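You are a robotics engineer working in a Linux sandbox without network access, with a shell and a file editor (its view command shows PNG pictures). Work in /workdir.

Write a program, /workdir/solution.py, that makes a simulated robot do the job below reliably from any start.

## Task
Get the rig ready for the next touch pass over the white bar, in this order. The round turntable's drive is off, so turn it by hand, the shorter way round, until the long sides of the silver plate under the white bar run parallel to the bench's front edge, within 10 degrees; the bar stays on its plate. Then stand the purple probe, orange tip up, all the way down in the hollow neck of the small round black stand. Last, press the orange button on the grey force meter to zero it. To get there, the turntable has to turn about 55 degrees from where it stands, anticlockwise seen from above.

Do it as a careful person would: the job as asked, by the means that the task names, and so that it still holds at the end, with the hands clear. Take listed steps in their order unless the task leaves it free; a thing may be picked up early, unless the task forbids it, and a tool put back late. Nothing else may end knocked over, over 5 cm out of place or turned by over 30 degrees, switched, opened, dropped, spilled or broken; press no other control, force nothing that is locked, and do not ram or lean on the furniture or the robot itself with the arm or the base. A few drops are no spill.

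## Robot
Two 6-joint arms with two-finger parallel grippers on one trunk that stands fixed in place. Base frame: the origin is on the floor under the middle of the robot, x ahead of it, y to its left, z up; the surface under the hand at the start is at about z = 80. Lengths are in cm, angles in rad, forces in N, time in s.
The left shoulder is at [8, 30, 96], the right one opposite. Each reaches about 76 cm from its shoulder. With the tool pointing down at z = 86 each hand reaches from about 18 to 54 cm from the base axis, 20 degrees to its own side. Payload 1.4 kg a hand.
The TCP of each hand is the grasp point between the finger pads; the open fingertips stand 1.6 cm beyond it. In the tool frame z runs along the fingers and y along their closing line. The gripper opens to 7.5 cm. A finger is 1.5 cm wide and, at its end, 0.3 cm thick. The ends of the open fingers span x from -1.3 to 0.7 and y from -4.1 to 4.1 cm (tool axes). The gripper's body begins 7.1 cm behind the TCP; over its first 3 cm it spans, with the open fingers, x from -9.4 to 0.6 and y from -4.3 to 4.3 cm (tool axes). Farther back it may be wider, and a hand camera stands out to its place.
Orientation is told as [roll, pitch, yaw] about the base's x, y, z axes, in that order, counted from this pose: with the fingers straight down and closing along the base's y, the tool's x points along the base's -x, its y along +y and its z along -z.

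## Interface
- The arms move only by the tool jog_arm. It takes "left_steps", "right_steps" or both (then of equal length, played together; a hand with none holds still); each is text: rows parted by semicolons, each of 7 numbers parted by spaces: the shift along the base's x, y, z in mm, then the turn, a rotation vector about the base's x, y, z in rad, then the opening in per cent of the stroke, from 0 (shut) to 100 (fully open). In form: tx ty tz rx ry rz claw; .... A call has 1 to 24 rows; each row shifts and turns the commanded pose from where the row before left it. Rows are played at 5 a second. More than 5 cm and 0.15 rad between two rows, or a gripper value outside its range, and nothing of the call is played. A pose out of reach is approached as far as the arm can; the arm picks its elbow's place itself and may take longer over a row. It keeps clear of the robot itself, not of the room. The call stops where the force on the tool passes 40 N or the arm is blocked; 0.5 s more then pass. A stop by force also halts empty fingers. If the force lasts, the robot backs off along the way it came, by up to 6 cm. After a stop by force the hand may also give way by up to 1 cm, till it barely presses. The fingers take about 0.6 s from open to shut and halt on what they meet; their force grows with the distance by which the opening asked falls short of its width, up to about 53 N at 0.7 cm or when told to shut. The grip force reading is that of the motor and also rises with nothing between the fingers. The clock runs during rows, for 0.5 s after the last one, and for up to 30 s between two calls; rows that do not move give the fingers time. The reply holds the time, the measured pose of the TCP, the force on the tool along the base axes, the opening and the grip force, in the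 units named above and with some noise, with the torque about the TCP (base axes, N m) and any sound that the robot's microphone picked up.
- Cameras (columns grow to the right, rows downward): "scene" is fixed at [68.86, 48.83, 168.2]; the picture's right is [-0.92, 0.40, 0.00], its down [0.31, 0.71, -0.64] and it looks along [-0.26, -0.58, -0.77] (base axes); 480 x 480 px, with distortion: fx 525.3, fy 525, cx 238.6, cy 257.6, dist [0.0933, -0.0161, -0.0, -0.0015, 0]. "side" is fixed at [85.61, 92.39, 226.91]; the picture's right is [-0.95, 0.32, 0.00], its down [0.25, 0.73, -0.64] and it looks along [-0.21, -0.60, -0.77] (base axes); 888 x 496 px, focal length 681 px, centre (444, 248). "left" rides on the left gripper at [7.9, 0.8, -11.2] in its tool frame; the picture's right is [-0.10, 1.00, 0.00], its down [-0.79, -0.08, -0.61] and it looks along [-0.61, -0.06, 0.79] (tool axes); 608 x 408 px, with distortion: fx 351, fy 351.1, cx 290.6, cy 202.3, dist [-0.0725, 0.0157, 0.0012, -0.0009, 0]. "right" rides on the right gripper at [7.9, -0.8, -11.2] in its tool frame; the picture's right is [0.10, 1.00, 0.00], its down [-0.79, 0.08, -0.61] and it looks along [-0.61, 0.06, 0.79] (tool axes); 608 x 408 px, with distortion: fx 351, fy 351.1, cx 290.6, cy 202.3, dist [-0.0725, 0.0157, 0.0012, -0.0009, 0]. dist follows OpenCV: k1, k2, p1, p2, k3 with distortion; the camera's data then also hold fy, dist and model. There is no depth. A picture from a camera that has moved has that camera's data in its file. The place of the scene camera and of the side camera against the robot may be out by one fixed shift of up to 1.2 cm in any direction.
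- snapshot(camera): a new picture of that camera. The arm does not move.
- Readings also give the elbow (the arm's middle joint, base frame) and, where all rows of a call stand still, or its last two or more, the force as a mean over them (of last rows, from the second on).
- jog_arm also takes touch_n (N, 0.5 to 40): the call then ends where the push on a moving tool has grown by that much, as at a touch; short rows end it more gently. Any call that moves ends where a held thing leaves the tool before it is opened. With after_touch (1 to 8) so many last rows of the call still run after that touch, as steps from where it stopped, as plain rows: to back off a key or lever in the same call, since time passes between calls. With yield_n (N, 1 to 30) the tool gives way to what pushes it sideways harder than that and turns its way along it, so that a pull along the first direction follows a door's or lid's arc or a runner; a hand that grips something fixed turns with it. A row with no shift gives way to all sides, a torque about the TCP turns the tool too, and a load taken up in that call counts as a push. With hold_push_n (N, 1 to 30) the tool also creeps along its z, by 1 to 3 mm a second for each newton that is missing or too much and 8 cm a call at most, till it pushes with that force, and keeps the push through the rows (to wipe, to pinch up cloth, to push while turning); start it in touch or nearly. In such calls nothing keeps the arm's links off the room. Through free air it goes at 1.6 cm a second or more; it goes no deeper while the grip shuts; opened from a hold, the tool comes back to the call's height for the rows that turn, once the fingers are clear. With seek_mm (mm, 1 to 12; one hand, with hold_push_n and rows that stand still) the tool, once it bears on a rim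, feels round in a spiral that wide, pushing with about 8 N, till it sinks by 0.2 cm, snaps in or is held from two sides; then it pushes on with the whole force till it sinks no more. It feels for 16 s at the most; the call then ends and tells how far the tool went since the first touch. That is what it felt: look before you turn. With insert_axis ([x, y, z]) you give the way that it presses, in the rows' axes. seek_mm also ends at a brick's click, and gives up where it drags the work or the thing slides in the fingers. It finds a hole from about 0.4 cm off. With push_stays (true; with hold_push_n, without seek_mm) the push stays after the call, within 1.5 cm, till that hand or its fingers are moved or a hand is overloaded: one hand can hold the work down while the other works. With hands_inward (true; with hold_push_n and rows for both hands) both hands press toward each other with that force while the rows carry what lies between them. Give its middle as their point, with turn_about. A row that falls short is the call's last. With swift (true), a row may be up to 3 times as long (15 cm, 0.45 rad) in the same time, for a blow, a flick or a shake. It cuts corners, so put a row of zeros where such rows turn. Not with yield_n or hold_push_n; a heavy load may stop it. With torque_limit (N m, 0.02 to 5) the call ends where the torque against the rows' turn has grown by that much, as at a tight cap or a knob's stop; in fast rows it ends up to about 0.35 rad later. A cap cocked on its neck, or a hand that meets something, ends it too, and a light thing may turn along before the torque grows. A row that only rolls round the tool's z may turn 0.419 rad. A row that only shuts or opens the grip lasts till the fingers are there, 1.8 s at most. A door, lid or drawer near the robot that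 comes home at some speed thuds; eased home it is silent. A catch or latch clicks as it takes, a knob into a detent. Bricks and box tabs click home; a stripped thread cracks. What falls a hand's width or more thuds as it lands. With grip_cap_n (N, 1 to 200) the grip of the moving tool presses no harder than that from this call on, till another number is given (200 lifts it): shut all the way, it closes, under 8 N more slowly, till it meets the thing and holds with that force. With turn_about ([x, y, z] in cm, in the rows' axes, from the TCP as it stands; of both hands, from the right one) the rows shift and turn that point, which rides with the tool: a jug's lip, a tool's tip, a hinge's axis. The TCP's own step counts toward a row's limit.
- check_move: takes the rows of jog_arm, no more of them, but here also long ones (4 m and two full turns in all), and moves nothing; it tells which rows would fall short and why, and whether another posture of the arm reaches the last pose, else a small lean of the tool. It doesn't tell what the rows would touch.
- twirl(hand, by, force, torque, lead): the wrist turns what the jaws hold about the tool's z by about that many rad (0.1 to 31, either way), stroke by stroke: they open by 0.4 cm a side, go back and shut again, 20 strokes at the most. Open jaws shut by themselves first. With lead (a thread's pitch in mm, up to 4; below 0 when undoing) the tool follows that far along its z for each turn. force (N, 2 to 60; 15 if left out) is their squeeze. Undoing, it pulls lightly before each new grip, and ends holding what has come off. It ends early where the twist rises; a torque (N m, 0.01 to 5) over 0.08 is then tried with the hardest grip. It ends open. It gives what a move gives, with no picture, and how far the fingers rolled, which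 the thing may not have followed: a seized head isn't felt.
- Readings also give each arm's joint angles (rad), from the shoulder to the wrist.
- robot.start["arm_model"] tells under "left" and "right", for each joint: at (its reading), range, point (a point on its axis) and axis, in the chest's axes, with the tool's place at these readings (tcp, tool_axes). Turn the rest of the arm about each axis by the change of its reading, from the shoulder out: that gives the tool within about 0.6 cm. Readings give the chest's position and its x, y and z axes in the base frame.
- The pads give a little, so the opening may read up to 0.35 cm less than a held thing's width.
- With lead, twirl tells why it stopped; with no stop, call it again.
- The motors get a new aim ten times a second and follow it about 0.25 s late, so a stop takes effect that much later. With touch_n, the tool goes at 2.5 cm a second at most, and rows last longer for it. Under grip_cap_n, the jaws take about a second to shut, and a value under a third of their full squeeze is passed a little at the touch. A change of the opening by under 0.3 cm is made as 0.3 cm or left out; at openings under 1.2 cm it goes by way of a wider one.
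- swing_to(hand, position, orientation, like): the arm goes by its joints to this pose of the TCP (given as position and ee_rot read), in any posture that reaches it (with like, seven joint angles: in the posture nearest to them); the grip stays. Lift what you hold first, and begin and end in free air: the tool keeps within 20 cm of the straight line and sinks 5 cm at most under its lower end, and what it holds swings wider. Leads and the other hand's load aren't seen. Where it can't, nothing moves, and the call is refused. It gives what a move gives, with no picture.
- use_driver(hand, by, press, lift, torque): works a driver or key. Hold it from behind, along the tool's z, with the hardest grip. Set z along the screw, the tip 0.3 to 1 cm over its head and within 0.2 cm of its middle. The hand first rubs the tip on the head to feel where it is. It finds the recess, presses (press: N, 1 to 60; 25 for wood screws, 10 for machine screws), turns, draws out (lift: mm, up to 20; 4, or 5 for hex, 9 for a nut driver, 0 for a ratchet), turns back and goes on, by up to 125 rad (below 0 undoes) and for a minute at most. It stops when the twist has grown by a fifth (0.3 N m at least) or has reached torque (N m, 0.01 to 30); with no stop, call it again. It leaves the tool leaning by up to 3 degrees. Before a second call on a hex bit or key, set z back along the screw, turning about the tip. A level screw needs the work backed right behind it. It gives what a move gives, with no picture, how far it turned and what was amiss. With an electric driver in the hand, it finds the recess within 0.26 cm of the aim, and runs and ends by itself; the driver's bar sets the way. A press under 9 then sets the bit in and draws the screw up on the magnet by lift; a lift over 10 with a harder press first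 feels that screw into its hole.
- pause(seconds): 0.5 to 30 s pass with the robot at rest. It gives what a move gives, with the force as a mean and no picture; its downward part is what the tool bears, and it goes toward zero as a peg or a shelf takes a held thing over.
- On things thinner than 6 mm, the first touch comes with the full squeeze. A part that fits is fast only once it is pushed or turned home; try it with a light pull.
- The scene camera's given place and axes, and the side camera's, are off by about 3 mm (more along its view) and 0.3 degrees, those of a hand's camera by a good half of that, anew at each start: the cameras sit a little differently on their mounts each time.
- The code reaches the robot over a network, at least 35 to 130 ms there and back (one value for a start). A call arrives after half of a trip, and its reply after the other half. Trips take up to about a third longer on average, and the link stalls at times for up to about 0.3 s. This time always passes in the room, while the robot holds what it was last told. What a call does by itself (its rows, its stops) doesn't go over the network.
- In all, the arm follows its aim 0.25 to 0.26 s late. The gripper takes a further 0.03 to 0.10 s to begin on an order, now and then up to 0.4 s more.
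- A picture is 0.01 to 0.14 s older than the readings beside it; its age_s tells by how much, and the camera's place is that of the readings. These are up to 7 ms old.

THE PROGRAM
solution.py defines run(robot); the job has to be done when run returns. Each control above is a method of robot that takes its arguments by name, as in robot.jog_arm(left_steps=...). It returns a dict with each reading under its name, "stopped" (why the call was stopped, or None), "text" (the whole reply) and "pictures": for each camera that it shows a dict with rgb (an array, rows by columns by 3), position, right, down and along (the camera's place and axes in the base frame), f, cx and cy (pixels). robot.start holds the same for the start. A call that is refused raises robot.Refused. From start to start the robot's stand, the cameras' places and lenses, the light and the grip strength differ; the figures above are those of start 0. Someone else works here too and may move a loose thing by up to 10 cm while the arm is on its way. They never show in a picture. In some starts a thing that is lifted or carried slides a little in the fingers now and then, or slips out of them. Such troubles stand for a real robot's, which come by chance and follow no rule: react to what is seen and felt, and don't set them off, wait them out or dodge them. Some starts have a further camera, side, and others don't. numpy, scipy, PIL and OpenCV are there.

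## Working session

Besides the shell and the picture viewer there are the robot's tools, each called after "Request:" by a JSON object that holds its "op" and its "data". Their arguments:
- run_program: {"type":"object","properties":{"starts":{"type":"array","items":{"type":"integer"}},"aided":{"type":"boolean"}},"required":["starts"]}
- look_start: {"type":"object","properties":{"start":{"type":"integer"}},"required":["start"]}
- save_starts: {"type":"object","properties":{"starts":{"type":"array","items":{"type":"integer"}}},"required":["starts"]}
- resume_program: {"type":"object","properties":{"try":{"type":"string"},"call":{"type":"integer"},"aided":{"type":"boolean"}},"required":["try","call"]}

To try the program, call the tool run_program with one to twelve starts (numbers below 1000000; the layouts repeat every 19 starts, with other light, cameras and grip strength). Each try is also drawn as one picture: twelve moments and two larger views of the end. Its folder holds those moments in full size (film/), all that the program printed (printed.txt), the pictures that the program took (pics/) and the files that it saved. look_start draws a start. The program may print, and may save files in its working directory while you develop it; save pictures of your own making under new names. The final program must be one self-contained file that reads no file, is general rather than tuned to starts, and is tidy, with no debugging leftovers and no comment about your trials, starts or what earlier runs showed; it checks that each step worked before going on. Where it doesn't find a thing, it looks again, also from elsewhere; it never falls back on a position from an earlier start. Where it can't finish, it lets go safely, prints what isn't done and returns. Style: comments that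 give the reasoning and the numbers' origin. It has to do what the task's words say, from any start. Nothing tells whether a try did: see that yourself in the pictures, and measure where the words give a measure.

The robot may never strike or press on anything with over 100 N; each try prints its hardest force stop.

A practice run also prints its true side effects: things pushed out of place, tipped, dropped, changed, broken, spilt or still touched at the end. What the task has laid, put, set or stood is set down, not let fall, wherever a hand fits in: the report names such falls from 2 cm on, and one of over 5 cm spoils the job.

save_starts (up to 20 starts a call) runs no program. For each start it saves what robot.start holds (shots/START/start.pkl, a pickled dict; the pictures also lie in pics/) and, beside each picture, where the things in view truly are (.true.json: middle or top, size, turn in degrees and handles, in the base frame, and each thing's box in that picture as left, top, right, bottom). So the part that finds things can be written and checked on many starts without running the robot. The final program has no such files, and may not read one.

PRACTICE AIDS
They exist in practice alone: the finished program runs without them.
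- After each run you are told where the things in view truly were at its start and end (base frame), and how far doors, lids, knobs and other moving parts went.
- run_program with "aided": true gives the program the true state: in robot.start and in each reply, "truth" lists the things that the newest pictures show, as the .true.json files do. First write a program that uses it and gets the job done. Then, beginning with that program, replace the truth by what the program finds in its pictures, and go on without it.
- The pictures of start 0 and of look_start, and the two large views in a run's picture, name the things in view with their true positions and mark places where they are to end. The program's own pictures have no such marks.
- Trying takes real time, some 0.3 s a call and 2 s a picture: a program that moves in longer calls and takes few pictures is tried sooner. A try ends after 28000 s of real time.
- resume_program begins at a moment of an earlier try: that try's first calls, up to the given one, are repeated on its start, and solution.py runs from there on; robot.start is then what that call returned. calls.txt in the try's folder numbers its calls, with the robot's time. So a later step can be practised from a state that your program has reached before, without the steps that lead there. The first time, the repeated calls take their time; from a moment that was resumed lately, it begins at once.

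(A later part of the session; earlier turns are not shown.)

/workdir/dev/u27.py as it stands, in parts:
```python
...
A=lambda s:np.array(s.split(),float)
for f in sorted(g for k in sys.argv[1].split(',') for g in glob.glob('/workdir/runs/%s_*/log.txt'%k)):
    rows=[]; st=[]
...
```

Request:
{"op": "run_program", "data": {"starts": [1012,1013,1014,1015,1016,1017,1018,1019,1020,1021,1022,1023]}}

```text
start 1012: the program ran to its end; ended at 145 s after 107 calls; force stops 0; side effects: none; picture: runs/047_start1012/film.png
truly, at the start (base frame, cm): turntable middle [75.2, 9.7, 90.9], turned to 35.0 degrees (shut 0.0, open 90.0); touch probe middle [38.6, 20.0, 80.8], turned -90.0 degrees; probe stand well top [45.0, 0.0, 80.8], turned -90.0 degrees; tare button middle [62.5, -21.3, 85.2], slid to -0.0 (shut 0.0, open 0.4); rubber tip middle [32.1, 20.0, 80.8], turned -90.0 degrees; log button middle [58.7, -23.5, 85.2], slid to -0.0 (shut 0.0, open 0.4); plus jog button middle [59.2, 37.3, 85.6], slid to -0.0 (shut 0.0, open 0.4); unit dial middle [61.3, -30.3, 85.7], turned to -40.0 degrees (shut -40.0, open 40.0); minus jog button middle [59.2, 41.3, 85.6], slid to -0.0 (shut 0.0, open 0.4); 20 g test weight middle [59.0, -41.3, 81.9], turned -90.0 degrees; clear button middle [62.5, -25.7, 85.2], slid to -0.0 (shut 0.0, open 0.4); 50 g test weight middle [59.0, -44.1, 82.2], turned -90.0 degrees; stop knob middle [64.3, 34.9, 87.9], slid to 0.0 (shut 0.0, open 0.8); sweep button middle [59.2, 45.7, 85.6], slid to -0.0 (shut 0.0, open 0.4); meter switch middle [61.3, -16.7, 85.7], turned to 60.0 degrees (shut 0.0, open 60.0); weight block middle [59.0, -46.9, 80.8], turned -90.0 degrees
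truly, at the end (base frame, cm): turntable middle [75.4, 10.0, 90.9], turned to 89.3 degrees (shut 0.0, open 90.0); touch probe middle [45.2, 0.1, 87.2], turned 122.0 degrees; probe stand well top [45.0, 0.0, 80.8], turned -90.0 degrees; tare button middle [62.5, -21.3, 85.2], slid to -0.0 (shut 0.0, open 0.4); minus jog button middle [59.2, 41.3, 85.6], slid to -0.0 (shut 0.0, open 0.4); sweep button middle [59.2, 45.7, 85.6], slid to -0.0 (shut 0.0, open 0.4); plus jog button middle [59.2, 37.3, 85.6], slid to -0.0 (shut 0.0, open 0.4); home button middle [59.2, 49.7, 85.6], slid to -0.0 (shut 0.0, open 0.4); 50 g test weight middle [59.0, -44.1, 82.2], turned -90.0 degrees; 100 g test weight middle [59.0, -47.5, 82.6], turned -90.0 degrees; 20 g test weight middle [59.0, -41.3, 81.9], turned -90.0 degrees; go button middle [59.2, 53.7, 85.6], slid to -0.0 (shut 0.0, open 0.4); 200 g test weight middle [59.0, -51.5, 83.1], turned -90.0 degrees; weight block middle [59.0, -46.9, 80.8], turned -90.0 degrees; unit dial middle [61.3, -30.3, 85.7], turned to -40.0 degrees (shut -40.0, open 40.0); speed dial middle [63.9, 47.3, 86.1], turned to 40.0 degrees (shut -40.0, open 40.0)
truly, parts that move: turntable turns from 0 (shut) to 90 (open) degrees: 35 at the start, 32.8 to 89.3 on the way, 89.3 at the end; tare button slides from 0 (shut) to 4 (open) mm: -0 at the start, -0 to 4 on the way, -0 at the end; log button slides from 0 (shut) to 4 (open) mm: -0 at the start, -0 to -0 on the way, -0 at the end; plus jog button slides from 0 (shut) to 4 (open) mm: -0 at the start, -0 to -0 on the way, -0 at the end; unit dial turns from -40 (shut) to 40 (open) degrees: -40 at the start, -40 to -40 on the way, -40 at the end; minus jog button slides from 0 (shut) to 4 (open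) mm: -0 at the start, -0 to -0 on the way, -0 at the end; clear button slides from 0 (shut) to 4 (open) mm: -0 at the start, -0 to -0 on the way, -0 at the end; stop knob slides from 0 (shut) to 8 (open) mm: 0 at the start, 0 to 0 on the way, 0 at the end
Done: plate parallel to the front edge, probe in its stand, meter zeroed.

start 1013: the program ran to its end; ended at 185 s after 129 calls; force stops 0; side effects: none; picture: runs/047_start1013/film.png
truly, at the start (base frame, cm): turntable middle [80.2, 4.7, 90.9], turned to 35.0 degrees (shut 0.0, open 90.0); touch probe middle [43.6, 15.0, 80.8], turned -90.0 degrees; probe stand well top [50.0, -5.0, 80.8], turned -90.0 degrees; tare button middle [67.5, -26.3, 85.2], slid to -0.0 (shut 0.0, open 0.4); rubber tip middle [37.1, 15.0, 80.8], turned -90.0 degrees; log button middle [63.7, -28.5, 85.2], slid to -0.0 (shut 0.0, open 0.4); plus jog button middle [64.2, 32.3, 85.6], slid to -0.0 (shut 0.0, open 0.4); minus jog button middle [64.2, 36.3, 85.6], slid to -0.0 (shut 0.0, open 0.4); sweep button middle [64.2, 40.7, 85.6], slid to -0.0 (shut 0.0, open 0.4); unit dial middle [66.3, -35.3, 85.7], turned to -40.0 degrees (shut -40.0, open 40.0); clear button middle [67.5, -30.7, 85.2], slid to -0.0 (shut 0.0, open 0.4); meter switch middle [66.3, -21.7, 85.7], turned to 60.0 degrees (shut 0.0, open 60.0); probe stand middle [50.0, -5.0, 82.7], turned -90.0 degrees; home button middle [64.2, 44.7, 85.6], slid to -0.0 (shut 0.0, open 0.4); stop knob middle [69.3, 29.9, 87.9], slid to 0.0 (shut 0.0, open 0.8); 20 g test weight middle [64.0, -46.3, 81.9], turned -90.0 degrees
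truly, at the end (base frame, cm): turntable middle [80.4, 5.0, 90.9], turned to 94.5 degrees (shut 0.0, open 90.0); touch probe middle [49.8, -5.0, 87.2], turned 126.0 degrees; probe stand well top [49.9, -5.1, 80.8], turned -90.0 degrees; tare button middle [67.5, -26.3, 85.2], slid to -0.0 (shut 0.0, open 0.4); home button middle [64.2, 44.7, 85.6], slid to -0.0 (shut 0.0, open 0.4); sweep button middle [64.2, 40.7, 85.6], slid to -0.0 (shut 0.0, open 0.4); go button middle [64.2, 48.7, 85.6], slid to -0.0 (shut 0.0, open 0.4); minus jog button middle [64.2, 36.3, 85.6], slid to -0.0 (shut 0.0, open 0.4); plus jog button middle [64.2, 32.3, 85.6], slid to -0.0 (shut 0.0, open 0.4); 20 g test weight middle [64.0, -46.3, 81.9], turned -90.0 degrees; 50 g test weight middle [64.0, -49.1, 82.2], turned -90.0 degrees; 100 g test weight middle [64.0, -52.5, 82.6], turned -90.0 degrees; unit dial middle [66.3, -35.3, 85.7], turned to -40.0 degrees (shut -40.0, open 40.0); log button middle [63.7, -28.5, 85.2], slid to -0.0 (shut 0.0, open 0.4); weight block middle [64.0, -51.9, 80.8], turned -90.0 degrees; 200 g test weight middle [64.0, -56.5, 83.1], turned -90.0 degrees
truly, parts that move: turntable turns from 0 (shut) to 90 (open) degrees: 35 at the start, 32.7 to 94.5 on the way, 94.5 at the end; tare button slides from 0 (shut) to 4 (open) mm: -0 at the start, -0 to 4 on the way, -0 at the end; log button slides from 0 (shut) to 4 (open) mm: -0 at the start, -0 to -0 on the way, -0 at the end; plus jog button slides from 0 (shut) to 4 (open) mm: -0 at the start, -0 to -0 on the way, -0 at the end; minus jog button slides from 0 (shut) to 4 (open) mm: -0 at the start, -0 to -0 on the way, -0 at the end; sweep button slides from 0 (shut) to 4 (open) mm: -0 at the start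, -0 to -0 on the way, -0 at the end; unit dial turns from -40 (shut) to 40 (open) degrees: -40 at the start, -40 to -40 on the way, -40 at the end; clear button slides from 0 (shut) to 4 (open) mm: -0 at the start, -0 to -0 on the way, -0 at the end
Done: plate parallel to the front edge, probe in its stand, meter zeroed.

start 1014: the program ran to its end; ended at 167 s after 124 calls; force stops 0; side effects: none; picture: runs/047_start1014/film.png
truly, at the start (base frame, cm): turntable middle [75.2, 4.7, 90.9], turned to 35.0 degrees (shut 0.0, open 90.0); touch probe middle [38.6, 15.0, 80.8], turned -90.0 degrees; probe stand well top [45.0, -5.0, 80.8], turned -90.0 degrees; tare button middle [62.5, -26.3, 85.2], slid to -0.0 (shut 0.0, open 0.4); rubber tip middle [32.1, 15.0, 80.8], turned -90.0 degrees; log button middle [58.7, -28.5, 85.2], slid to -0.0 (shut 0.0, open 0.4); plus jog button middle [59.2, 32.3, 85.6], slid to -0.0 (shut 0.0, open 0.4); minus jog button middle [59.2, 36.3, 85.6], slid to -0.0 (shut 0.0, open 0.4); unit dial middle [61.3, -35.3, 85.7], turned to -40.0 degrees (shut -40.0, open 40.0); sweep button middle [59.2, 40.7, 85.6], slid to -0.0 (shut 0.0, open 0.4); clear button middle [62.5, -30.7, 85.2], slid to -0.0 (shut 0.0, open 0.4); meter switch middle [61.3, -21.7, 85.7], turned to 60.0 degrees (shut 0.0, open 60.0); home button middle [59.2, 44.7, 85.6], slid to -0.0 (shut 0.0, open 0.4); stop knob middle [64.3, 29.9, 87.9], slid to 0.0 (shut 0.0, open 0.8); 20 g test weight middle [59.0, -46.3, 81.9], turned -90.0 degrees; probe stand middle [45.0, -5.0, 82.7], turned -90.0 degrees
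truly, at the end (base frame, cm): turntable middle [75.4, 5.0, 90.9], turned to 92.7 degrees (shut 0.0, open 90.0); touch probe middle [45.0, -4.9, 87.2], turned 171.0 degrees; probe stand well top [45.0, -5.0, 80.8], turned -90.0 degrees; tare button middle [62.5, -26.3, 85.2], slid to -0.0 (shut 0.0, open 0.4); home button middle [59.2, 44.7, 85.6], slid to -0.0 (shut 0.0, open 0.4); sweep button middle [59.2, 40.7, 85.6], slid to -0.0 (shut 0.0, open 0.4); go button middle [59.2, 48.7, 85.6], slid to -0.0 (shut 0.0, open 0.4); minus jog button middle [59.2, 36.3, 85.6], slid to -0.0 (shut 0.0, open 0.4); plus jog button middle [59.2, 32.3, 85.6], slid to -0.0 (shut 0.0, open 0.4); 20 g test weight middle [59.0, -46.3, 81.9], turned -90.0 degrees; 50 g test weight middle [59.0, -49.1, 82.2], turned -90.0 degrees; unit dial middle [61.3, -35.3, 85.7], turned to -40.0 degrees (shut -40.0, open 40.0); 100 g test weight middle [59.0, -52.5, 82.6], turned -90.0 degrees; log button middle [58.7, -28.5, 85.2], slid to -0.0 (shut 0.0, open 0.4); weight block middle [59.0, -51.9, 80.8], turned -90.0 degrees; speed dial middle [63.9, 42.3, 86.1], turned to 40.0 degrees (shut -40.0, open 40.0)
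truly, parts that move: turntable turns from 0 (shut) to 90 (open) degrees: 35 at the start, 32.3 to 92.8 on the way, 92.7 at the end; tare button slides from 0 (shut) to 4 (open) mm: -0 at the start, -0 to 4 on the way, -0 at the end; log button slides from 0 (shut) to 4 (open) mm: -0 at the start, -0 to -0 on the way, -0 at the end; plus jog button slides from 0 (shut) to 4 (open) mm: -0 at the start, -0 to -0 on the way, -0 at the end; minus jog button slides from 0 (shut) to 4 (open) mm: -0 at the start, -0 to -0 on the way, -0 at the end; unit dial turns from -40 (shut) to 40 (open) degrees: -40 at the start, -40 to -40 on the way, -40 at the end; sweep button slides from 0 (shut) to 4 (open) mm: -0 at the start, -0 to -0 on the way, -0 at the end; clear button slides from 0 (shut) to 4 (open) mm: -0 at the start, -0 to -0 on the way, -0 at the end
Done: plate parallel to the front edge, probe in its stand, meter zeroed.

start 1015: the program ran to its end; ended at 151 s after 107 calls; force stops 0; side effects: none; picture: runs/047_start1015/film.png
truly, at the start (base frame, cm): turntable middle [80.2, -0.3, 90.9], turned to 35.0 degrees (shut 0.0, open 90.0); touch probe middle [43.6, 10.0, 80.8], turned -90.0 degrees; probe stand well top [50.0, -10.0, 80.8], turned -90.0 degrees; tare button middle [67.5, -31.3, 85.2], slid to -0.0 (shut 0.0, open 0.4); rubber tip middle [37.1, 10.0, 80.8], turned -90.0 degrees; probe stand middle [50.0, -10.0, 82.7], turned -90.0 degrees; log button middle [63.7, -33.5, 85.2], slid to -0.0 (shut 0.0, open 0.4); minus jog button middle [64.2, 31.3, 85.6], slid to -0.0 (shut 0.0, open 0.4); sweep button middle [64.2, 35.7, 85.6], slid to -0.0 (shut 0.0, open 0.4); home button middle [64.2, 39.7, 85.6], slid to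 -0.0 (shut 0.0, open 0.4); meter switch middle [66.3, -26.7, 85.7], turned to 60.0 degrees (shut 0.0, open 60.0); go button middle [64.2, 43.7, 85.6], slid to -0.0 (shut 0.0, open 0.4); clear button middle [67.5, -35.7, 85.2], slid to -0.0 (shut 0.0, open 0.4); unit dial middle [66.3, -40.3, 85.7], turned to -40.0 degrees (shut -40.0, open 40.0); stop knob middle [69.3, 24.9, 87.9], slid to 0.0 (shut 0.0, open 0.8); speed dial middle [68.9, 37.3, 86.1], turned to 40.0 degrees (shut -40.0, open 40.0)
truly, at the end (base frame, cm): turntable middle [80.4, 0.0, 90.9], turned to 90.8 degrees (shut 0.0, open 90.0); touch probe middle [50.4, -9.0, 87.2], turned 180.0 degrees; probe stand well top [50.3, -9.1, 80.8], turned -91.0 degrees; tare button middle [67.5, -31.3, 85.2], slid to -0.0 (shut 0.0, open 0.4); go button middle [64.2, 43.7, 85.6], slid to -0.0 (shut 0.0, open 0.4); home button middle [64.2, 39.7, 85.6], slid to -0.0 (shut 0.0, open 0.4); sweep button middle [64.2, 35.7, 85.6], slid to -0.0 (shut 0.0, open 0.4); minus jog button middle [64.2, 31.3, 85.6], slid to -0.0 (shut 0.0, open 0.4); log button middle [63.7, -33.5, 85.2], slid to -0.0 (shut 0.0, open 0.4); unit dial middle [66.3, -40.3, 85.7], turned to -40.0 degrees (shut -40.0, open 40.0); plus jog button middle [64.2, 27.3, 85.6], slid to -0.0 (shut 0.0, open 0.4); 20 g test weight middle [64.0, -51.3, 81.9], turned -90.0 degrees; 50 g test weight middle [64.0, -54.1, 82.2], turned -90.0 degrees; drive switch middle [68.9, 43.3, 86.1], turned to 0.0 degrees (shut 0.0, open 60.0); speed dial middle [68.9, 37.3, 86.1], turned to 40.0 degrees (shut -40.0, open 40.0); clear button middle [67.5, -35.7, 85.2], slid to -0.0 (shut 0.0, open 0.4)
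truly, parts that move: turntable turns from 0 (shut) to 90 (open) degrees: 35 at the start, 33.6 to 90.8 on the way, 90.8 at the end; tare button slides from 0 (shut) to 4 (open) mm: -0 at the start, -0 to 4 on the way, -0 at the end; log button slides from 0 (shut) to 4 (open) mm: -0 at the start, -0 to -0 on the way, -0 at the end; minus jog button slides from 0 (shut) to 4 (open) mm: -0 at the start, -0 to -0 on the way, -0 at the end; sweep button slides from 0 (shut) to 4 (open) mm: -0 at the start, -0 to -0 on the way, -0 at the end; home button slides from 0 (shut) to 4 (open) mm: -0 at the start, -0 to -0 on the way, -0 at the end; meter switch turns from 0 (shut) to 60 (open) degrees: 60 at the start, 60 to 60 on the way, 60 at the end; go button slides from 0 (shut) to 4 (open) mm: -0 at the start, -0 to -0 on the way, -0 at the end
Done: plate parallel to the front edge, probe in its stand, meter zeroed.

start 1016: the program ran to its end; ended at 148 s after 108 calls; force stops 1, the hardest at 40 N; side effects: none; picture: runs/047_start1016/film.png
truly, at the start (base frame, cm): turntable middle [75.2, 9.7, 90.9], turned to 35.0 degrees (shut 0.0, open 90.0); touch probe middle [38.6, 20.0, 80.8], turned -90.0 degrees; probe stand well top [45.0, 0.0, 80.8], turned -90.0 degrees; tare button middle [62.5, -21.3, 85.2], slid to -0.0 (shut 0.0, open 0.4); rubber tip middle [32.1, 20.0, 80.8], turned -90.0 degrees; log button middle [58.7, -23.5, 85.2], slid to -0.0 (shut 0.0, open 0.4); plus jog button middle [59.2, 37.3, 85.6], slid to -0.0 (shut 0.0, open 0.4); unit dial middle [61.3, -30.3, 85.7], turned to -40.0 degrees (shut -40.0, open 40.0); minus jog button middle [59.2, 41.3, 85.6], slid to -0.0 (shut 0.0, open 0.4); 20 g test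 weight middle [59.0, -41.3, 81.9], turned -90.0 degrees; clear button middle [62.5, -25.7, 85.2], slid to -0.0 (shut 0.0, open 0.4); 50 g test weight middle [59.0, -44.1, 82.2], turned -90.0 degrees; stop knob middle [64.3, 34.9, 87.9], slid to 0.0 (shut 0.0, open 0.8); sweep button middle [59.2, 45.7, 85.6], slid to -0.0 (shut 0.0, open 0.4); meter switch middle [61.3, -16.7, 85.7], turned to 60.0 degrees (shut 0.0, open 60.0); weight block middle [59.0, -46.9, 80.8], turned -90.0 degrees
truly, at the end (base frame, cm): turntable middle [75.4, 10.0, 90.9], turned to 90.3 degrees (shut 0.0, open 90.0); touch probe middle [45.0, 0.4, 87.2], turned 121.0 degrees; probe stand well top [45.0, 0.2, 80.8], turned -90.0 degrees; tare button middle [62.5, -21.3, 85.2], slid to -0.0 (shut 0.0, open 0.4); minus jog button middle [59.2, 41.3, 85.6], slid to -0.0 (shut 0.0, open 0.4); sweep button middle [59.2, 45.7, 85.6], slid to -0.0 (shut 0.0, open 0.4); plus jog button middle [59.2, 37.3, 85.6], slid to -0.0 (shut 0.0, open 0.4); home button middle [59.2, 49.7, 85.6], slid to -0.0 (shut 0.0, open 0.4); 50 g test weight middle [59.0, -44.1, 82.2], turned -90.0 degrees; 20 g test weight middle [59.0, -41.3, 81.9], turned -90.0 degrees; 100 g test weight middle [59.0, -47.5, 82.6], turned -90.0 degrees; 200 g test weight middle [59.0, -51.5, 83.1], turned -90.0 degrees; go button middle [59.2, 53.7, 85.6], slid to -0.0 (shut 0.0, open 0.4); weight block middle [59.0, -46.9, 80.8], turned -90.0 degrees; unit dial middle [61.3, -30.3, 85.7], turned to -40.0 degrees (shut -40.0, open 40.0); speed dial middle [63.9, 47.3, 86.1], turned to 40.0 degrees (shut -40.0, open 40.0)
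truly, parts that move: turntable turns from 0 (shut) to 90 (open) degrees: 35 at the start, 32.6 to 90.3 on the way, 90.3 at the end; tare button slides from 0 (shut) to 4 (open) mm: -0 at the start, -0 to 4 on the way, -0 at the end; log button slides from 0 (shut) to 4 (open) mm: -0 at the start, -0 to -0 on the way, -0 at the end; plus jog button slides from 0 (shut) to 4 (open) mm: -0 at the start, -0 to -0 on the way, -0 at the end; unit dial turns from -40 (shut) to 40 (open) degrees: -40 at the start, -40 to -40 on the way, -40 at the end; minus jog button slides from 0 (shut) to 4 (open) mm: -0 at the start, -0 to -0 on the way, -0 at the end; clear button slides from 0 (shut) to 4 (open) mm: -0 at the start, -0 to -0 on the way, -0 at the end; stop knob slides from 0 (shut) to 8 (open) mm: 0 at the start, 0 to 0 on the way, 0 at the end
Done: plate parallel to the front edge, probe in its stand, meter zeroed.

start 1017: the program ran to its end; ended at 153 s after 111 calls; force stops 0; side effects: none; picture: runs/047_start1017/film.png
truly, at the start (base frame, cm): turntable middle [80.2, 4.7, 90.9], turned to 35.0 degrees (shut 0.0, open 90.0); touch probe middle [43.6, 15.0, 80.8], turned -90.0 degrees; probe stand well top [50.0, -5.0, 80.8], turned -90.0 degrees; tare button middle [67.5, -26.3, 85.2], slid to -0.0 (shut 0.0, open 0.4); rubber tip middle [37.1, 15.0, 80.8], turned -90.0 degrees; log button middle [63.7, -28.5, 85.2], slid to -0.0 (shut 0.0, open 0.4); plus jog button middle [64.2, 32.3, 85.6], slid to -0.0 (shut 0.0, open 0.4); minus jog button middle [64.2, 36.3, 85.6], slid to -0.0 (shut 0.0, open 0.4); sweep button middle [64.2, 40.7, 85.6], slid to -0.0 (shut 0.0, open 0.4); unit dial middle [66.3, -35.3, 85.7],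 turned to -40.0 degrees (shut -40.0, open 40.0); meter switch middle [66.3, -21.7, 85.7], turned to 60.0 degrees (shut 0.0, open 60.0); probe stand middle [50.0, -5.0, 82.7], turned -90.0 degrees; clear button middle [67.5, -30.7, 85.2], slid to -0.0 (shut 0.0, open 0.4); home button middle [64.2, 44.7, 85.6], slid to -0.0 (shut 0.0, open 0.4); stop knob middle [69.3, 29.9, 87.9], slid to 0.0 (shut 0.0, open 0.8); 20 g test weight middle [64.0, -46.3, 81.9], turned -90.0 degrees
truly, at the end (base frame, cm): turntable middle [80.4, 5.0, 90.9], turned to 89.5 degrees (shut 0.0, open 90.0); touch probe middle [50.2, -5.0, 87.2], turned 173.0 degrees; probe stand well top [50.0, -5.0, 80.8], turned -90.0 degrees; tare button middle [67.5, -26.3, 85.2], slid to -0.0 (shut 0.0, open 0.4); home button middle [64.2, 44.7, 85.6], slid to -0.0 (shut 0.0, open 0.4); sweep button middle [64.2, 40.7, 85.6], slid to -0.0 (shut 0.0, open 0.4); go button middle [64.2, 48.7, 85.6], slid to -0.0 (shut 0.0, open 0.4); minus jog button middle [64.2, 36.3, 85.6], slid to -0.0 (shut 0.0, open 0.4); 20 g test weight middle [64.0, -46.3, 81.9], turned -90.0 degrees; plus jog button middle [64.2, 32.3, 85.6], slid to -0.0 (shut 0.0, open 0.4); 50 g test weight middle [64.0, -49.1, 82.2], turned -90.0 degrees; unit dial middle [66.3, -35.3, 85.7], turned to -40.0 degrees (shut -40.0, open 40.0); log button middle [63.7, -28.5, 85.2], slid to -0.0 (shut 0.0, open 0.4); 100 g test weight middle [64.0, -52.5, 82.6], turned -90.0 degrees; weight block middle [64.0, -51.9, 80.8], turned -90.0 degrees; 200 g test weight middle [64.0, -56.5, 83.1], turned -90.0 degrees
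truly, parts that move: turntable turns from 0 (shut) to 90 (open) degrees: 35 at the start, 34.3 to 89.5 on the way, 89.5 at the end; tare button slides from 0 (shut) to 4 (open) mm: -0 at the start, -0 to 4 on the way, -0 at the end; log button slides from 0 (shut) to 4 (open) mm: -0 at the start, -0 to -0 on the way, -0 at the end; plus jog button slides from 0 (shut) to 4 (open) mm: -0 at the start, -0 to -0 on the way, -0 at the end; minus jog button slides from 0 (shut) to 4 (open) mm: -0 at the start, -0 to -0 on the way, -0 at the end; sweep button slides from 0 (shut) to 4 (open) mm: -0 at the start, -0 to -0 on the way, -0 at the end; unit dial turns from -40 (shut) to 40 (open) degrees: -40 at the start, -40 to -40 on the way, -40 at the end; meter switch turns from 0 (shut) to 60 (open) degrees: 60 at the start, 60 to 60 on the way, 60 at the end
Done: plate parallel to the front edge, probe in its stand, meter zeroed.

start 1018: the program ran to its end; ended at 144 s after 106 calls; force stops 0; side effects: none; picture: runs/047_start1018/film.png
truly, at the start (base frame, cm): turntable middle [75.2, 4.7, 90.9], turned to 35.0 degrees (shut 0.0, open 90.0); touch probe middle [38.6, 15.0, 80.8], turned -90.0 degrees; probe stand well top [45.0, -5.0, 80.8], turned -90.0 degrees; tare button middle [62.5, -26.3, 85.2], slid to -0.0 (shut 0.0, open 0.4); rubber tip middle [32.1, 15.0, 80.8], turned -90.0 degrees; log button middle [58.7, -28.5, 85.2], slid to -0.0 (shut 0.0, open 0.4); plus jog button middle [59.2, 32.3, 85.6], slid to -0.0 (shut 0.0, open 0.4); minus jog button middle [59.2, 36.3, 85.6], slid to -0.0 (shut 0.0, open 0.4); sweep button middle [59.2, 40.7, 85.6], slid to -0.0 (shut 0.0, open 0.4); unit dial middle [61.3, -35.3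, 85.7], turned to -40.0 degrees (shut -40.0, open 40.0); clear button middle [62.5, -30.7, 85.2], slid to -0.0 (shut 0.0, open 0.4); meter switch middle [61.3, -21.7, 85.7], turned to 60.0 degrees (shut 0.0, open 60.0); home button middle [59.2, 44.7, 85.6], slid to -0.0 (shut 0.0, open 0.4); stop knob middle [64.3, 29.9, 87.9], slid to 0.0 (shut 0.0, open 0.8); 20 g test weight middle [59.0, -46.3, 81.9], turned -90.0 degrees; probe stand middle [45.0, -5.0, 82.7], turned -90.0 degrees
truly, at the end (base frame, cm): turntable middle [75.4, 5.0, 90.9], turned to 93.9 degrees (shut 0.0, open 90.0); touch probe middle [45.1, -4.9, 87.2], turned -170.0 degrees; probe stand well top [45.0, -5.0, 80.8], turned -90.0 degrees; tare button middle [62.5, -26.3, 85.2], slid to -0.0 (shut 0.0, open 0.4); home button middle [59.2, 44.7, 85.6], slid to -0.0 (shut 0.0, open 0.4); sweep button middle [59.2, 40.7, 85.6], slid to -0.0 (shut 0.0, open 0.4); go button middle [59.2, 48.7, 85.6], slid to -0.0 (shut 0.0, open 0.4); minus jog button middle [59.2, 36.3, 85.6], slid to -0.0 (shut 0.0, open 0.4); 20 g test weight middle [59.0, -46.3, 81.9], turned -90.0 degrees; 50 g test weight middle [59.0, -49.1, 82.2], turned -90.0 degrees; plus jog button middle [59.2, 32.3, 85.6], slid to -0.0 (shut 0.0, open 0.4); unit dial middle [61.3, -35.3, 85.7], turned to -40.0 degrees (shut -40.0, open 40.0); 100 g test weight middle [59.0, -52.5, 82.6], turned -90.0 degrees; log button middle [58.7, -28.5, 85.2], slid to -0.0 (shut 0.0, open 0.4); weight block middle [59.0, -51.9, 80.8], turned -90.0 degrees; 200 g test weight middle [59.0, -56.5, 83.1], turned -90.0 degrees
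truly, parts that move: turntable turns from 0 (shut) to 90 (open) degrees: 35 at the start, 31.1 to 93.9 on the way, 93.9 at the end; tare button slides from 0 (shut) to 4 (open) mm: -0 at the start, -0 to 4 on the way, -0 at the end; log button slides from 0 (shut) to 4 (open) mm: -0 at the start, -0 to -0 on the way, -0 at the end; plus jog button slides from 0 (shut) to 4 (open) mm: -0 at the start, -0 to -0 on the way, -0 at the end; minus jog button slides from 0 (shut) to 4 (open) mm: -0 at the start, -0 to -0 on the way, -0 at the end; sweep button slides from 0 (shut) to 4 (open) mm: -0 at the start, -0 to -0 on the way, -0 at the end; unit dial turns from -40 (shut) to 40 (open) degrees: -40 at the start, -40 to -40 on the way, -40 at the end; clear button slides from 0 (shut) to 4 (open) mm: -0 at the start, -0 to -0 on the way, -0 at the end
Done: plate parallel to the front edge, probe in its stand, meter zeroed.

start 1019: the program ran to its end; ended at 155 s after 111 calls; force stops 0; side effects: none; picture: runs/047_start1019/film.png
truly, at the start (base frame, cm): turntable middle [80.2, 4.7, 90.9], turned to 35.0 degrees (shut 0.0, open 90.0); touch probe middle [43.6, 15.0, 80.8], turned -90.0 degrees; probe stand well top [50.0, -5.0, 80.8], turned -90.0 degrees; tare button middle [67.5, -26.3, 85.2], slid to -0.0 (shut 0.0, open 0.4); rubber tip middle [37.1, 15.0, 80.8], turned -90.0 degrees; log button middle [63.7, -28.5, 85.2], slid to -0.0 (shut 0.0, open 0.4); plus jog button middle [64.2, 32.3, 85.6], slid to -0.0 (shut 0.0, open 0.4); minus jog button middle [64.2, 36.3, 85.6], slid to -0.0 (shut 0.0, open 0.4); sweep button middle [64.2, 40.7, 85.6], slid to -0.0 (shut 0.0, open 0.4); unit dial middle [66.3, -35.3,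 85.7], turned to -40.0 degrees (shut -40.0, open 40.0); clear button middle [67.5, -30.7, 85.2], slid to -0.0 (shut 0.0, open 0.4); meter switch middle [66.3, -21.7, 85.7], turned to 60.0 degrees (shut 0.0, open 60.0); probe stand middle [50.0, -5.0, 82.7], turned -90.0 degrees; home button middle [64.2, 44.7, 85.6], slid to -0.0 (shut 0.0, open 0.4); stop knob middle [69.3, 29.9, 87.9], slid to 0.0 (shut 0.0, open 0.8); 20 g test weight middle [64.0, -46.3, 81.9], turned -90.0 degrees
truly, at the end (base frame, cm): turntable middle [80.4, 5.0, 90.9], turned to 89.6 degrees (shut 0.0, open 90.0); touch probe middle [50.4, -4.3, 87.2], turned -175.0 degrees; probe stand well top [50.4, -4.4, 80.8], turned -86.0 degrees; tare button middle [67.5, -26.3, 85.2], slid to -0.0 (shut 0.0, open 0.4); home button middle [64.2, 44.7, 85.6], slid to -0.0 (shut 0.0, open 0.4); sweep button middle [64.2, 40.7, 85.6], slid to -0.0 (shut 0.0, open 0.4); go button middle [64.2, 48.7, 85.6], slid to -0.0 (shut 0.0, open 0.4); minus jog button middle [64.2, 36.3, 85.6], slid to -0.0 (shut 0.0, open 0.4); 20 g test weight middle [64.0, -46.3, 81.9], turned -90.0 degrees; 50 g test weight middle [64.0, -49.1, 82.2], turned -90.0 degrees; plus jog button middle [64.2, 32.3, 85.6], slid to -0.0 (shut 0.0, open 0.4); 100 g test weight middle [64.0, -52.5, 82.6], turned -90.0 degrees; unit dial middle [66.3, -35.3, 85.7], turned to -40.0 degrees (shut -40.0, open 40.0); log button middle [63.7, -28.5, 85.2], slid to -0.0 (shut 0.0, open 0.4); weight block middle [64.0, -51.9, 80.8], turned -90.0 degrees; 200 g test weight middle [64.0, -56.5, 83.1], turned -90.0 degrees
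truly, parts that move: turntable turns from 0 (shut) to 90 (open) degrees: 35 at the start, 34.4 to 89.9 on the way, 89.6 at the end; tare button slides from 0 (shut) to 4 (open) mm: -0 at the start, -0 to 4 on the way, -0 at the end; log button slides from 0 (shut) to 4 (open) mm: -0 at the start, -0 to -0 on the way, -0 at the end; plus jog button slides from 0 (shut) to 4 (open) mm: -0 at the start, -0 to -0 on the way, -0 at the end; minus jog button slides from 0 (shut) to 4 (open) mm: -0 at the start, -0 to -0 on the way, -0 at the end; sweep button slides from 0 (shut) to 4 (open) mm: -0 at the start, -0 to -0 on the way, -0 at the end; unit dial turns from -40 (shut) to 40 (open) degrees: -40 at the start, -40 to -40 on the way, -40 at the end; clear button slides from 0 (shut) to 4 (open) mm: -0 at the start, -0 to -0 on the way, -0 at the end
Done: plate parallel to the front edge, probe in its stand, meter zeroed.

start 1020: the program ran to its end; ended at 173 s after 134 calls; force stops 0; side effects: none; picture: runs/047_start1020/film.png
truly, at the start (base frame, cm): turntable middle [75.2, 4.7, 90.9], turned to 35.0 degrees (shut 0.0, open 90.0); touch probe middle [38.6, 15.0, 80.8], turned -90.0 degrees; probe stand well top [45.0, -5.0, 80.8], turned -90.0 degrees; tare button middle [62.5, -26.3, 85.2], slid to -0.0 (shut 0.0, open 0.4); rubber tip middle [32.1, 15.0, 80.8], turned -90.0 degrees; log button middle [58.7, -28.5, 85.2], slid to -0.0 (shut 0.0, open 0.4); plus jog button middle [59.2, 32.3, 85.6], slid to -0.0 (shut 0.0, open 0.4); minus jog button middle [59.2, 36.3, 85.6], slid to -0.0 (shut 0.0, open 0.4); sweep button middle [59.2, 40.7, 85.6], slid to -0.0 (shut 0.0, open 0.4); unit dial middle [61.3, -35.3,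 85.7], turned to -40.0 degrees (shut -40.0, open 40.0); clear button middle [62.5, -30.7, 85.2], slid to -0.0 (shut 0.0, open 0.4); meter switch middle [61.3, -21.7, 85.7], turned to 60.0 degrees (shut 0.0, open 60.0); home button middle [59.2, 44.7, 85.6], slid to -0.0 (shut 0.0, open 0.4); stop knob middle [64.3, 29.9, 87.9], slid to 0.0 (shut 0.0, open 0.8); 20 g test weight middle [59.0, -46.3, 81.9], turned -90.0 degrees; probe stand middle [45.0, -5.0, 82.7], turned -90.0 degrees
truly, at the end (base frame, cm): turntable middle [75.4, 5.0, 90.9], turned to 90.1 degrees (shut 0.0, open 90.0); touch probe middle [44.9, -4.8, 87.2], turned -169.0 degrees; probe stand well top [45.0, -4.9, 80.8], turned -90.0 degrees; tare button middle [62.5, -26.3, 85.2], slid to -0.0 (shut 0.0, open 0.4); home button middle [59.2, 44.7, 85.6], slid to -0.0 (shut 0.0, open 0.4); sweep button middle [59.2, 40.7, 85.6], slid to -0.0 (shut 0.0, open 0.4); go button middle [59.2, 48.7, 85.6], slid to -0.0 (shut 0.0, open 0.4); minus jog button middle [59.2, 36.3, 85.6], slid to -0.0 (shut 0.0, open 0.4); 20 g test weight middle [59.0, -46.3, 81.9], turned -90.0 degrees; 50 g test weight middle [59.0, -49.1, 82.2], turned -90.0 degrees; plus jog button middle [59.2, 32.3, 85.6], slid to -0.0 (shut 0.0, open 0.4); unit dial middle [61.3, -35.3, 85.7], turned to -40.0 degrees (shut -40.0, open 40.0); 100 g test weight middle [59.0, -52.5, 82.6], turned -90.0 degrees; log button middle [58.7, -28.5, 85.2], slid to -0.0 (shut 0.0, open 0.4); weight block middle [59.0, -51.9, 80.8], turned -90.0 degrees; 200 g test weight middle [59.0, -56.5, 83.1], turned -90.0 degrees
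truly, parts that move: turntable turns from 0 (shut) to 90 (open) degrees: 35 at the start, 33.2 to 93.8 on the way, 90.1 at the end; tare button slides from 0 (shut) to 4 (open) mm: -0 at the start, -0 to 4 on the way, -0 at the end; log button slides from 0 (shut) to 4 (open) mm: -0 at the start, -0 to -0 on the way, -0 at the end; plus jog button slides from 0 (shut) to 4 (open) mm: -0 at the start, -0 to -0 on the way, -0 at the end; minus jog button slides from 0 (shut) to 4 (open) mm: -0 at the start, -0 to -0 on the way, -0 at the end; sweep button slides from 0 (shut) to 4 (open) mm: -0 at the start, -0 to -0 on the way, -0 at the end; unit dial turns from -40 (shut) to 40 (open) degrees: -40 at the start, -40 to -40 on the way, -40 at the end; clear button slides from 0 (shut) to 4 (open) mm: -0 at the start, -0 to -0 on the way, -0 at the end
Done: plate parallel to the front edge, probe in its stand, meter zeroed.

start 1021: the program ran to its end; ended at 147 s after 109 calls; force stops 0; side effects: none; picture: runs/047_start1021/film.png
truly, at the start (base frame, cm): turntable middle [75.2, 4.7, 90.9], turned to 35.0 degrees (shut 0.0, open 90.0); touch probe middle [38.6, 15.0, 80.8], turned -90.0 degrees; probe stand well top [45.0, -5.0, 80.8], turned -90.0 degrees; tare button middle [62.5, -26.3, 85.2], slid to -0.0 (shut 0.0, open 0.4); rubber tip middle [32.1, 15.0, 80.8], turned -90.0 degrees; log button middle [58.7, -28.5, 85.2], slid to -0.0 (shut 0.0, open 0.4); plus jog button middle [59.2, 32.3, 85.6], slid to -0.0 (shut 0.0, open 0.4); minus jog button middle [59.2, 36.3, 85.6], slid to -0.0 (shut 0.0, open 0.4); unit dial middle [61.3, -35.3, 85.7], turned to -40.0 degrees (shut -40.0, open 40.0); sweep button middle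 [59.2, 40.7, 85.6], slid to -0.0 (shut 0.0, open 0.4); clear button middle [62.5, -30.7, 85.2], slid to -0.0 (shut 0.0, open 0.4); meter switch middle [61.3, -21.7, 85.7], turned to 60.0 degrees (shut 0.0, open 60.0); stop knob middle [64.3, 29.9, 87.9], slid to 0.0 (shut 0.0, open 0.8); 20 g test weight middle [59.0, -46.3, 81.9], turned -90.0 degrees; probe stand middle [45.0, -5.0, 82.7], turned -90.0 degrees; speed dial middle [63.9, 42.3, 86.1], turned to 40.0 degrees (shut -40.0, open 40.0)
truly, at the end (base frame, cm): turntable middle [75.4, 5.0, 90.9], turned to 91.3 degrees (shut 0.0, open 90.0); touch probe middle [45.4, -5.1, 87.2], turned 107.0 degrees; probe stand well top [45.2, -5.1, 80.8], turned -89.0 degrees; tare button middle [62.5, -26.3, 85.2], slid to -0.0 (shut 0.0, open 0.4); sweep button middle [59.2, 40.7, 85.6], slid to -0.0 (shut 0.0, open 0.4); minus jog button middle [59.2, 36.3, 85.6], slid to -0.0 (shut 0.0, open 0.4); 20 g test weight middle [59.0, -46.3, 81.9], turned -90.0 degrees; plus jog button middle [59.2, 32.3, 85.6], slid to -0.0 (shut 0.0, open 0.4); 50 g test weight middle [59.0, -49.1, 82.2], turned -90.0 degrees; 100 g test weight middle [59.0, -52.5, 82.6], turned -90.0 degrees; unit dial middle [61.3, -35.3, 85.7], turned to -40.0 degrees (shut -40.0, open 40.0); weight block middle [59.0, -51.9, 80.8], turned -90.0 degrees; log button middle [58.7, -28.5, 85.2], slid to -0.0 (shut 0.0, open 0.4); 200 g test weight middle [59.0, -56.5, 83.1], turned -90.0 degrees; speed dial middle [63.9, 42.3, 86.1], turned to 40.0 degrees (shut -40.0, open 40.0); clear button middle [62.5, -30.7, 85.2], slid to -0.0 (shut 0.0, open 0.4)
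truly, parts that move: turntable turns from 0 (shut) to 90 (open) degrees: 35 at the start, 32.2 to 91.3 on the way, 91.3 at the end; tare button slides from 0 (shut) to 4 (open) mm: -0 at the start, -0 to 4 on the way, -0 at the end; log button slides from 0 (shut) to 4 (open) mm: -0 at the start, -0 to -0 on the way, -0 at the end; plus jog button slides from 0 (shut) to 4 (open) mm: -0 at the start, -0 to -0 on the way, -0 at the end; minus jog button slides from 0 (shut) to 4 (open) mm: -0 at the start, -0 to -0 on the way, -0 at the end; unit dial turns from -40 (shut) to 40 (open) degrees: -40 at the start, -40 to -40 on the way, -40 at the end; sweep button slides from 0 (shut) to 4 (open) mm: -0 at the start, -0 to -0 on the way, -0 at the end; clear button slides from 0 (shut) to 4 (open) mm: -0 at the start, -0 to -0 on the way, -0 at the end
Done: plate parallel to the front edge, probe in its stand, meter zeroed.

start 1022: the program ran to its end; ended at 151 s after 109 calls; force stops 0; side effects: none; picture: runs/047_start1022/film.png
truly, at the start (base frame, cm): turntable middle [75.2, 4.7, 90.9], turned to 35.0 degrees (shut 0.0, open 90.0); touch probe middle [38.6, 15.0, 80.8], turned -90.0 degrees; probe stand well top [45.0, -5.0, 80.8], turned -90.0 degrees; tare button middle [62.5, -26.3, 85.2], slid to -0.0 (shut 0.0, open 0.4); rubber tip middle [32.1, 15.0, 80.8], turned -90.0 degrees; log button middle [58.7, -28.5, 85.2], slid to -0.0 (shut 0.0, open 0.4); plus jog button middle [59.2, 32.3, 85.6], slid to -0.0 (shut 0.0, open 0.4); minus jog button middle [59.2, 36.3, 85.6], slid to -0.0 (shut 0.0, open 0.4); unit dial middle [61.3, -35.3, 85.7], turned to -40.0 degrees (shut -40.0, open 40.0); sweep button middle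 [59.2, 40.7, 85.6], slid to -0.0 (shut 0.0, open 0.4); clear button middle [62.5, -30.7, 85.2], slid to -0.0 (shut 0.0, open 0.4); meter switch middle [61.3, -21.7, 85.7], turned to 60.0 degrees (shut 0.0, open 60.0); home button middle [59.2, 44.7, 85.6], slid to -0.0 (shut 0.0, open 0.4); stop knob middle [64.3, 29.9, 87.9], slid to 0.0 (shut 0.0, open 0.8); 20 g test weight middle [59.0, -46.3, 81.9], turned -90.0 degrees; probe stand middle [45.0, -5.0, 82.7], turned -90.0 degrees
truly, at the end (base frame, cm): turntable middle [75.4, 5.0, 90.9], turned to 94.1 degrees (shut 0.0, open 90.0); touch probe middle [45.2, -5.0, 87.2], turned -160.0 degrees; probe stand well top [45.0, -5.1, 80.8], turned -90.0 degrees; tare button middle [62.5, -26.3, 85.2], slid to -0.0 (shut 0.0, open 0.4); home button middle [59.2, 44.7, 85.6], slid to -0.0 (shut 0.0, open 0.4); sweep button middle [59.2, 40.7, 85.6], slid to -0.0 (shut 0.0, open 0.4); go button middle [59.2, 48.7, 85.6], slid to -0.0 (shut 0.0, open 0.4); minus jog button middle [59.2, 36.3, 85.6], slid to -0.0 (shut 0.0, open 0.4); 20 g test weight middle [59.0, -46.3, 81.9], turned -90.0 degrees; plus jog button middle [59.2, 32.3, 85.6], slid to -0.0 (shut 0.0, open 0.4); 50 g test weight middle [59.0, -49.1, 82.2], turned -90.0 degrees; unit dial middle [61.3, -35.3, 85.7], turned to -40.0 degrees (shut -40.0, open 40.0); 100 g test weight middle [59.0, -52.5, 82.6], turned -90.0 degrees; log button middle [58.7, -28.5, 85.2], slid to -0.0 (shut 0.0, open 0.4); weight block middle [59.0, -51.9, 80.8], turned -90.0 degrees; 200 g test weight middle [59.0, -56.5, 83.1], turned -90.0 degrees
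truly, parts that move: turntable turns from 0 (shut) to 90 (open) degrees: 35 at the start, 31.8 to 94.1 on the way, 94.1 at the end; tare button slides from 0 (shut) to 4 (open) mm: -0 at the start, -0 to 4 on the way, -0 at the end; log button slides from 0 (shut) to 4 (open) mm: -0 at the start, -0 to -0 on the way, -0 at the end; plus jog button slides from 0 (shut) to 4 (open) mm: -0 at the start, -0 to -0 on the way, -0 at the end; minus jog button slides from 0 (shut) to 4 (open) mm: -0 at the start, -0 to -0 on the way, -0 at the end; unit dial turns from -40 (shut) to 40 (open) degrees: -40 at the start, -40 to -40 on the way, -40 at the end; sweep button slides from 0 (shut) to 4 (open) mm: -0 at the start, -0 to -0 on the way, -0 at the end; clear button slides from 0 (shut) to 4 (open) mm: -0 at the start, -0 to -0 on the way, -0 at the end
Done: plate parallel to the front edge, probe in its stand, meter zeroed.

start 1023: the program ran to its end; ended at 153 s after 110 calls; force stops 0; side effects: none; picture: runs/047_start1023/film.png
truly, at the start (base frame, cm): turntable middle [75.2, 4.7, 90.9], turned to 35.0 degrees (shut 0.0, open 90.0); touch probe middle [38.6, 15.0, 80.8], turned -90.0 degrees; probe stand well top [45.0, -5.0, 80.8], turned -90.0 degrees; tare button middle [62.5, -26.3, 85.2], slid to -0.0 (shut 0.0, open 0.4); rubber tip middle [32.1, 15.0, 80.8], turned -90.0 degrees; log button middle [58.7, -28.5, 85.2], slid to -0.0 (shut 0.0, open 0.4); plus jog button middle [59.2, 32.3, 85.6], slid to -0.0 (shut 0.0, open 0.4); minus jog button middle [59.2, 36.3, 85.6], slid to -0.0 (shut 0.0, open 0.4); unit dial middle [61.3, -35.3, 85.7], turned to -40.0 degrees (shut -40.0, open 40.0); sweep button middle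 [59.2, 40.7, 85.6], slid to -0.0 (shut 0.0, open 0.4); clear button middle [62.5, -30.7, 85.2], slid to -0.0 (shut 0.0, open 0.4); meter switch middle [61.3, -21.7, 85.7], turned to 60.0 degrees (shut 0.0, open 60.0); home button middle [59.2, 44.7, 85.6], slid to -0.0 (shut 0.0, open 0.4); stop knob middle [64.3, 29.9, 87.9], slid to 0.0 (shut 0.0, open 0.8); 20 g test weight middle [59.0, -46.3, 81.9], turned -90.0 degrees; probe stand middle [45.0, -5.0, 82.7], turned -90.0 degrees
truly, at the end (base frame, cm): turntable middle [75.4, 5.0, 90.9], turned to 91.5 degrees (shut 0.0, open 90.0); touch probe middle [44.9, -4.7, 87.2], turned 119.0 degrees; probe stand well top [44.9, -4.9, 80.8], turned -90.0 degrees; tare button middle [62.5, -26.3, 85.2], slid to -0.0 (shut 0.0, open 0.4); home button middle [59.2, 44.7, 85.6], slid to -0.0 (shut 0.0, open 0.4); sweep button middle [59.2, 40.7, 85.6], slid to -0.0 (shut 0.0, open 0.4); go button middle [59.2, 48.7, 85.6], slid to -0.0 (shut 0.0, open 0.4); minus jog button middle [59.2, 36.3, 85.6], slid to -0.0 (shut 0.0, open 0.4); 20 g test weight middle [59.0, -46.3, 81.9], turned -90.0 degrees; 50 g test weight middle [59.0, -49.1, 82.2], turned -90.0 degrees; unit dial middle [61.3, -35.3, 85.7], turned to -40.0 degrees (shut -40.0, open 40.0); log button middle [58.7, -28.5, 85.2], slid to -0.0 (shut 0.0, open 0.4); 100 g test weight middle [59.0, -52.5, 82.6], turned -90.0 degrees; plus jog button middle [59.2, 32.3, 85.6], slid to -0.0 (shut 0.0, open 0.4); weight block middle [59.0, -51.9, 80.8], turned -90.0 degrees; 200 g test weight middle [59.0, -56.5, 83.1], turned -90.0 degrees
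truly, parts that move: turntable turns from 0 (shut) to 90 (open) degrees: 35 at the start, 31 to 91.5 on the way, 91.5 at the end; tare button slides from 0 (shut) to 4 (open) mm: -0 at the start, -0 to 4 on the way, -0 at the end; log button slides from 0 (shut) to 4 (open) mm: -0 at the start, -0 to -0 on the way, -0 at the end; plus jog button slides from 0 (shut) to 4 (open) mm: -0 at the start, -0 to -0 on the way, -0 at the end; minus jog button slides from 0 (shut) to 4 (open) mm: -0 at the start, -0 to -0 on the way, -0 at the end; unit dial turns from -40 (shut) to 40 (open) degrees: -40 at the start, -40 to -40 on the way, -40 at the end; sweep button slides from 0 (shut) to 4 (open) mm: -0 at the start, -0 to -0 on the way, -0 at the end; clear button slides from 0 (shut) to 4 (open) mm: -0 at the start, -0 to -0 on the way, -0 at the end
Done: plate parallel to the front edge, probe in its stand, meter zeroed.
```

```bash
cd /workdir; cp -r src dev/src_v7; grep -E "STOP|HEARD.*thud" runs/047*/log.txt | sed 's/runs\///; s/\/log.txt//' | cut -c1-260; echo; grep -B6 -A5 "STOP" runs/047_start1016/log.txt | cut -c1-200 | head -40
```

```text
047_start1013: 50 t78 l approach_stand.travel n16 d[ 2.46 -3.38  4.83] -> [44.82 11.74 91.64] w0.0 HEARD thud STOP stopped in row 15 (left hand): the held thing left the tool; the commanded pose is now the measured one
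047_start1014: 49 t80 r pick_up.travel       n7  d[-9.27 -0.96  4.39] -> [37.18 14.25 84.29] w0.0 STOP stopped in row 1 (right hand): the held thing left the tool; the commanded pose is now the measured one
047_start1016: 98 t136 r zero_meter.lower     n1  d[-0.27 -0.09 -0.5 ] -> [ 62.23 -20.96  88.13] w0.0 STOP stopped in row 1 (right hand): the force on the tool passed its limit at 40 N (the readings are from after the stop); the commanded pose is now the measu

 92 t132 r zero_meter.lower     n1  d[-0.19 -0.09 -0.5 ] -> [ 61.56 -21.01  89.42] w0.0
 93 t132 r zero_meter.lower     n1  d[ 0.06 -0.03 -0.5 ] -> [ 61.56 -20.99  89.  ] w0.0
 94 t133 r zero_meter.lower     n1  d[ 0.06 -0.05 -0.5 ] -> [ 61.64 -21.03  88.53] w0.0
 95 t134 r zero_meter.lower     n1  d[-0.02 -0.01 -0.5 ] -> [ 61.75 -21.03  88.13] w0.0
 96 t135 r zero_meter.lower     n1  d[-0.13 -0.02 -0.5 ] -> [ 61.75 -21.05  87.87] w0.0 HEARD click
 97 t136 r zero_meter.lower     n1  d[-0.14  0.   -0.5 ] -> [ 61.86 -20.96  87.77] w0.0
 98 t136 r zero_meter.lower     n1  d[-0.27 -0.09 -0.5 ] -> [ 62.23 -20.96  88.13] w0.0 STOP stopped in row 1 (right hand): the force on the tool passed its limit at 40 N (the readings are from after 
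 99 t137 r zero_meter.lower     n2  d[-0.64 -0.09 -0.86] -> [ 62.21 -20.98  87.89] w0.0 HEARD click
100 t138 r zero_meter.lower     n1  d[-0.67 -0.08 -0.5 ] -> [ 62.09 -21.02  87.91] w0.0
101 t139 r zero_meter.lower     n1  d[-0.59 -0.04 -0.5 ] -> [ 61.87 -21.04  87.81] w0.0
102 t140 r zero_meter.lower     n1  d[-0.39 -0.02 -0.5 ] -> [ 61.81 -20.95  87.78] w0.0
103 t141 r rise.relax           n3  d[1.87 0.24 1.87] -> [ 61.84 -21.01  88.13] w0.0
```

```bash
cd /workdir; python - <<'EOF'
import glob,re,collections
at=[];before=[];after=[];n=[]
for f in sorted(glob.glob('runs/0[2-4]*/log.txt')):
    L=[l for l in open(f) if re.match(r' *\d+ t',l) and 'zero_meter' in l and 'lower' in l]
    if not any('BTN' in l for l in L): continue
    b=[float(m.group(1)) if (m:=re.search(r'BTN ([\d.]+)',l)) else 0 for l in L]
    k=[i for i,l in enumerate(L) if 'click' in l]
    if k:
        i=k[0]; at.append(b[i]); before.append(b[i-1] if i else 0); after.append(b[i+1] if i+1<len(b) else None); n.append(len(b)-1-i)
print(len(at)); print('at',sorted(at)); print('before',sorted(before)[-15:]); print('after',collections.Counter(after)); print('steps after',collections.Counter(n))
EOF
```

```text
32
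at [0.21, 0.24, 0.26, 0.27, 0.28, 0.29, 0.3, 0.31, 0.31, 0.33, 0.34, 0.34, 0.35, 0.35, 0.35, 0.37, 0.38, 0.38, 0.39, 0.39, 0.4, 0.4, 0.4, 0.4, 0.4, 0.4, 0.4, 0.4, 0.4, 0.4, 0.4, 0.4]
before [0.13, 0.13, 0.15, 0.15, 0.15, 0.16, 0.16, 0.17, 0.17, 0.19, 0.19, 0.2, 0.22, 0.22, 0.23]
after Counter({0.4: 29, 0.38: 3})
steps after Counter({3: 15, 4: 12, 2: 4, 5: 1})
```

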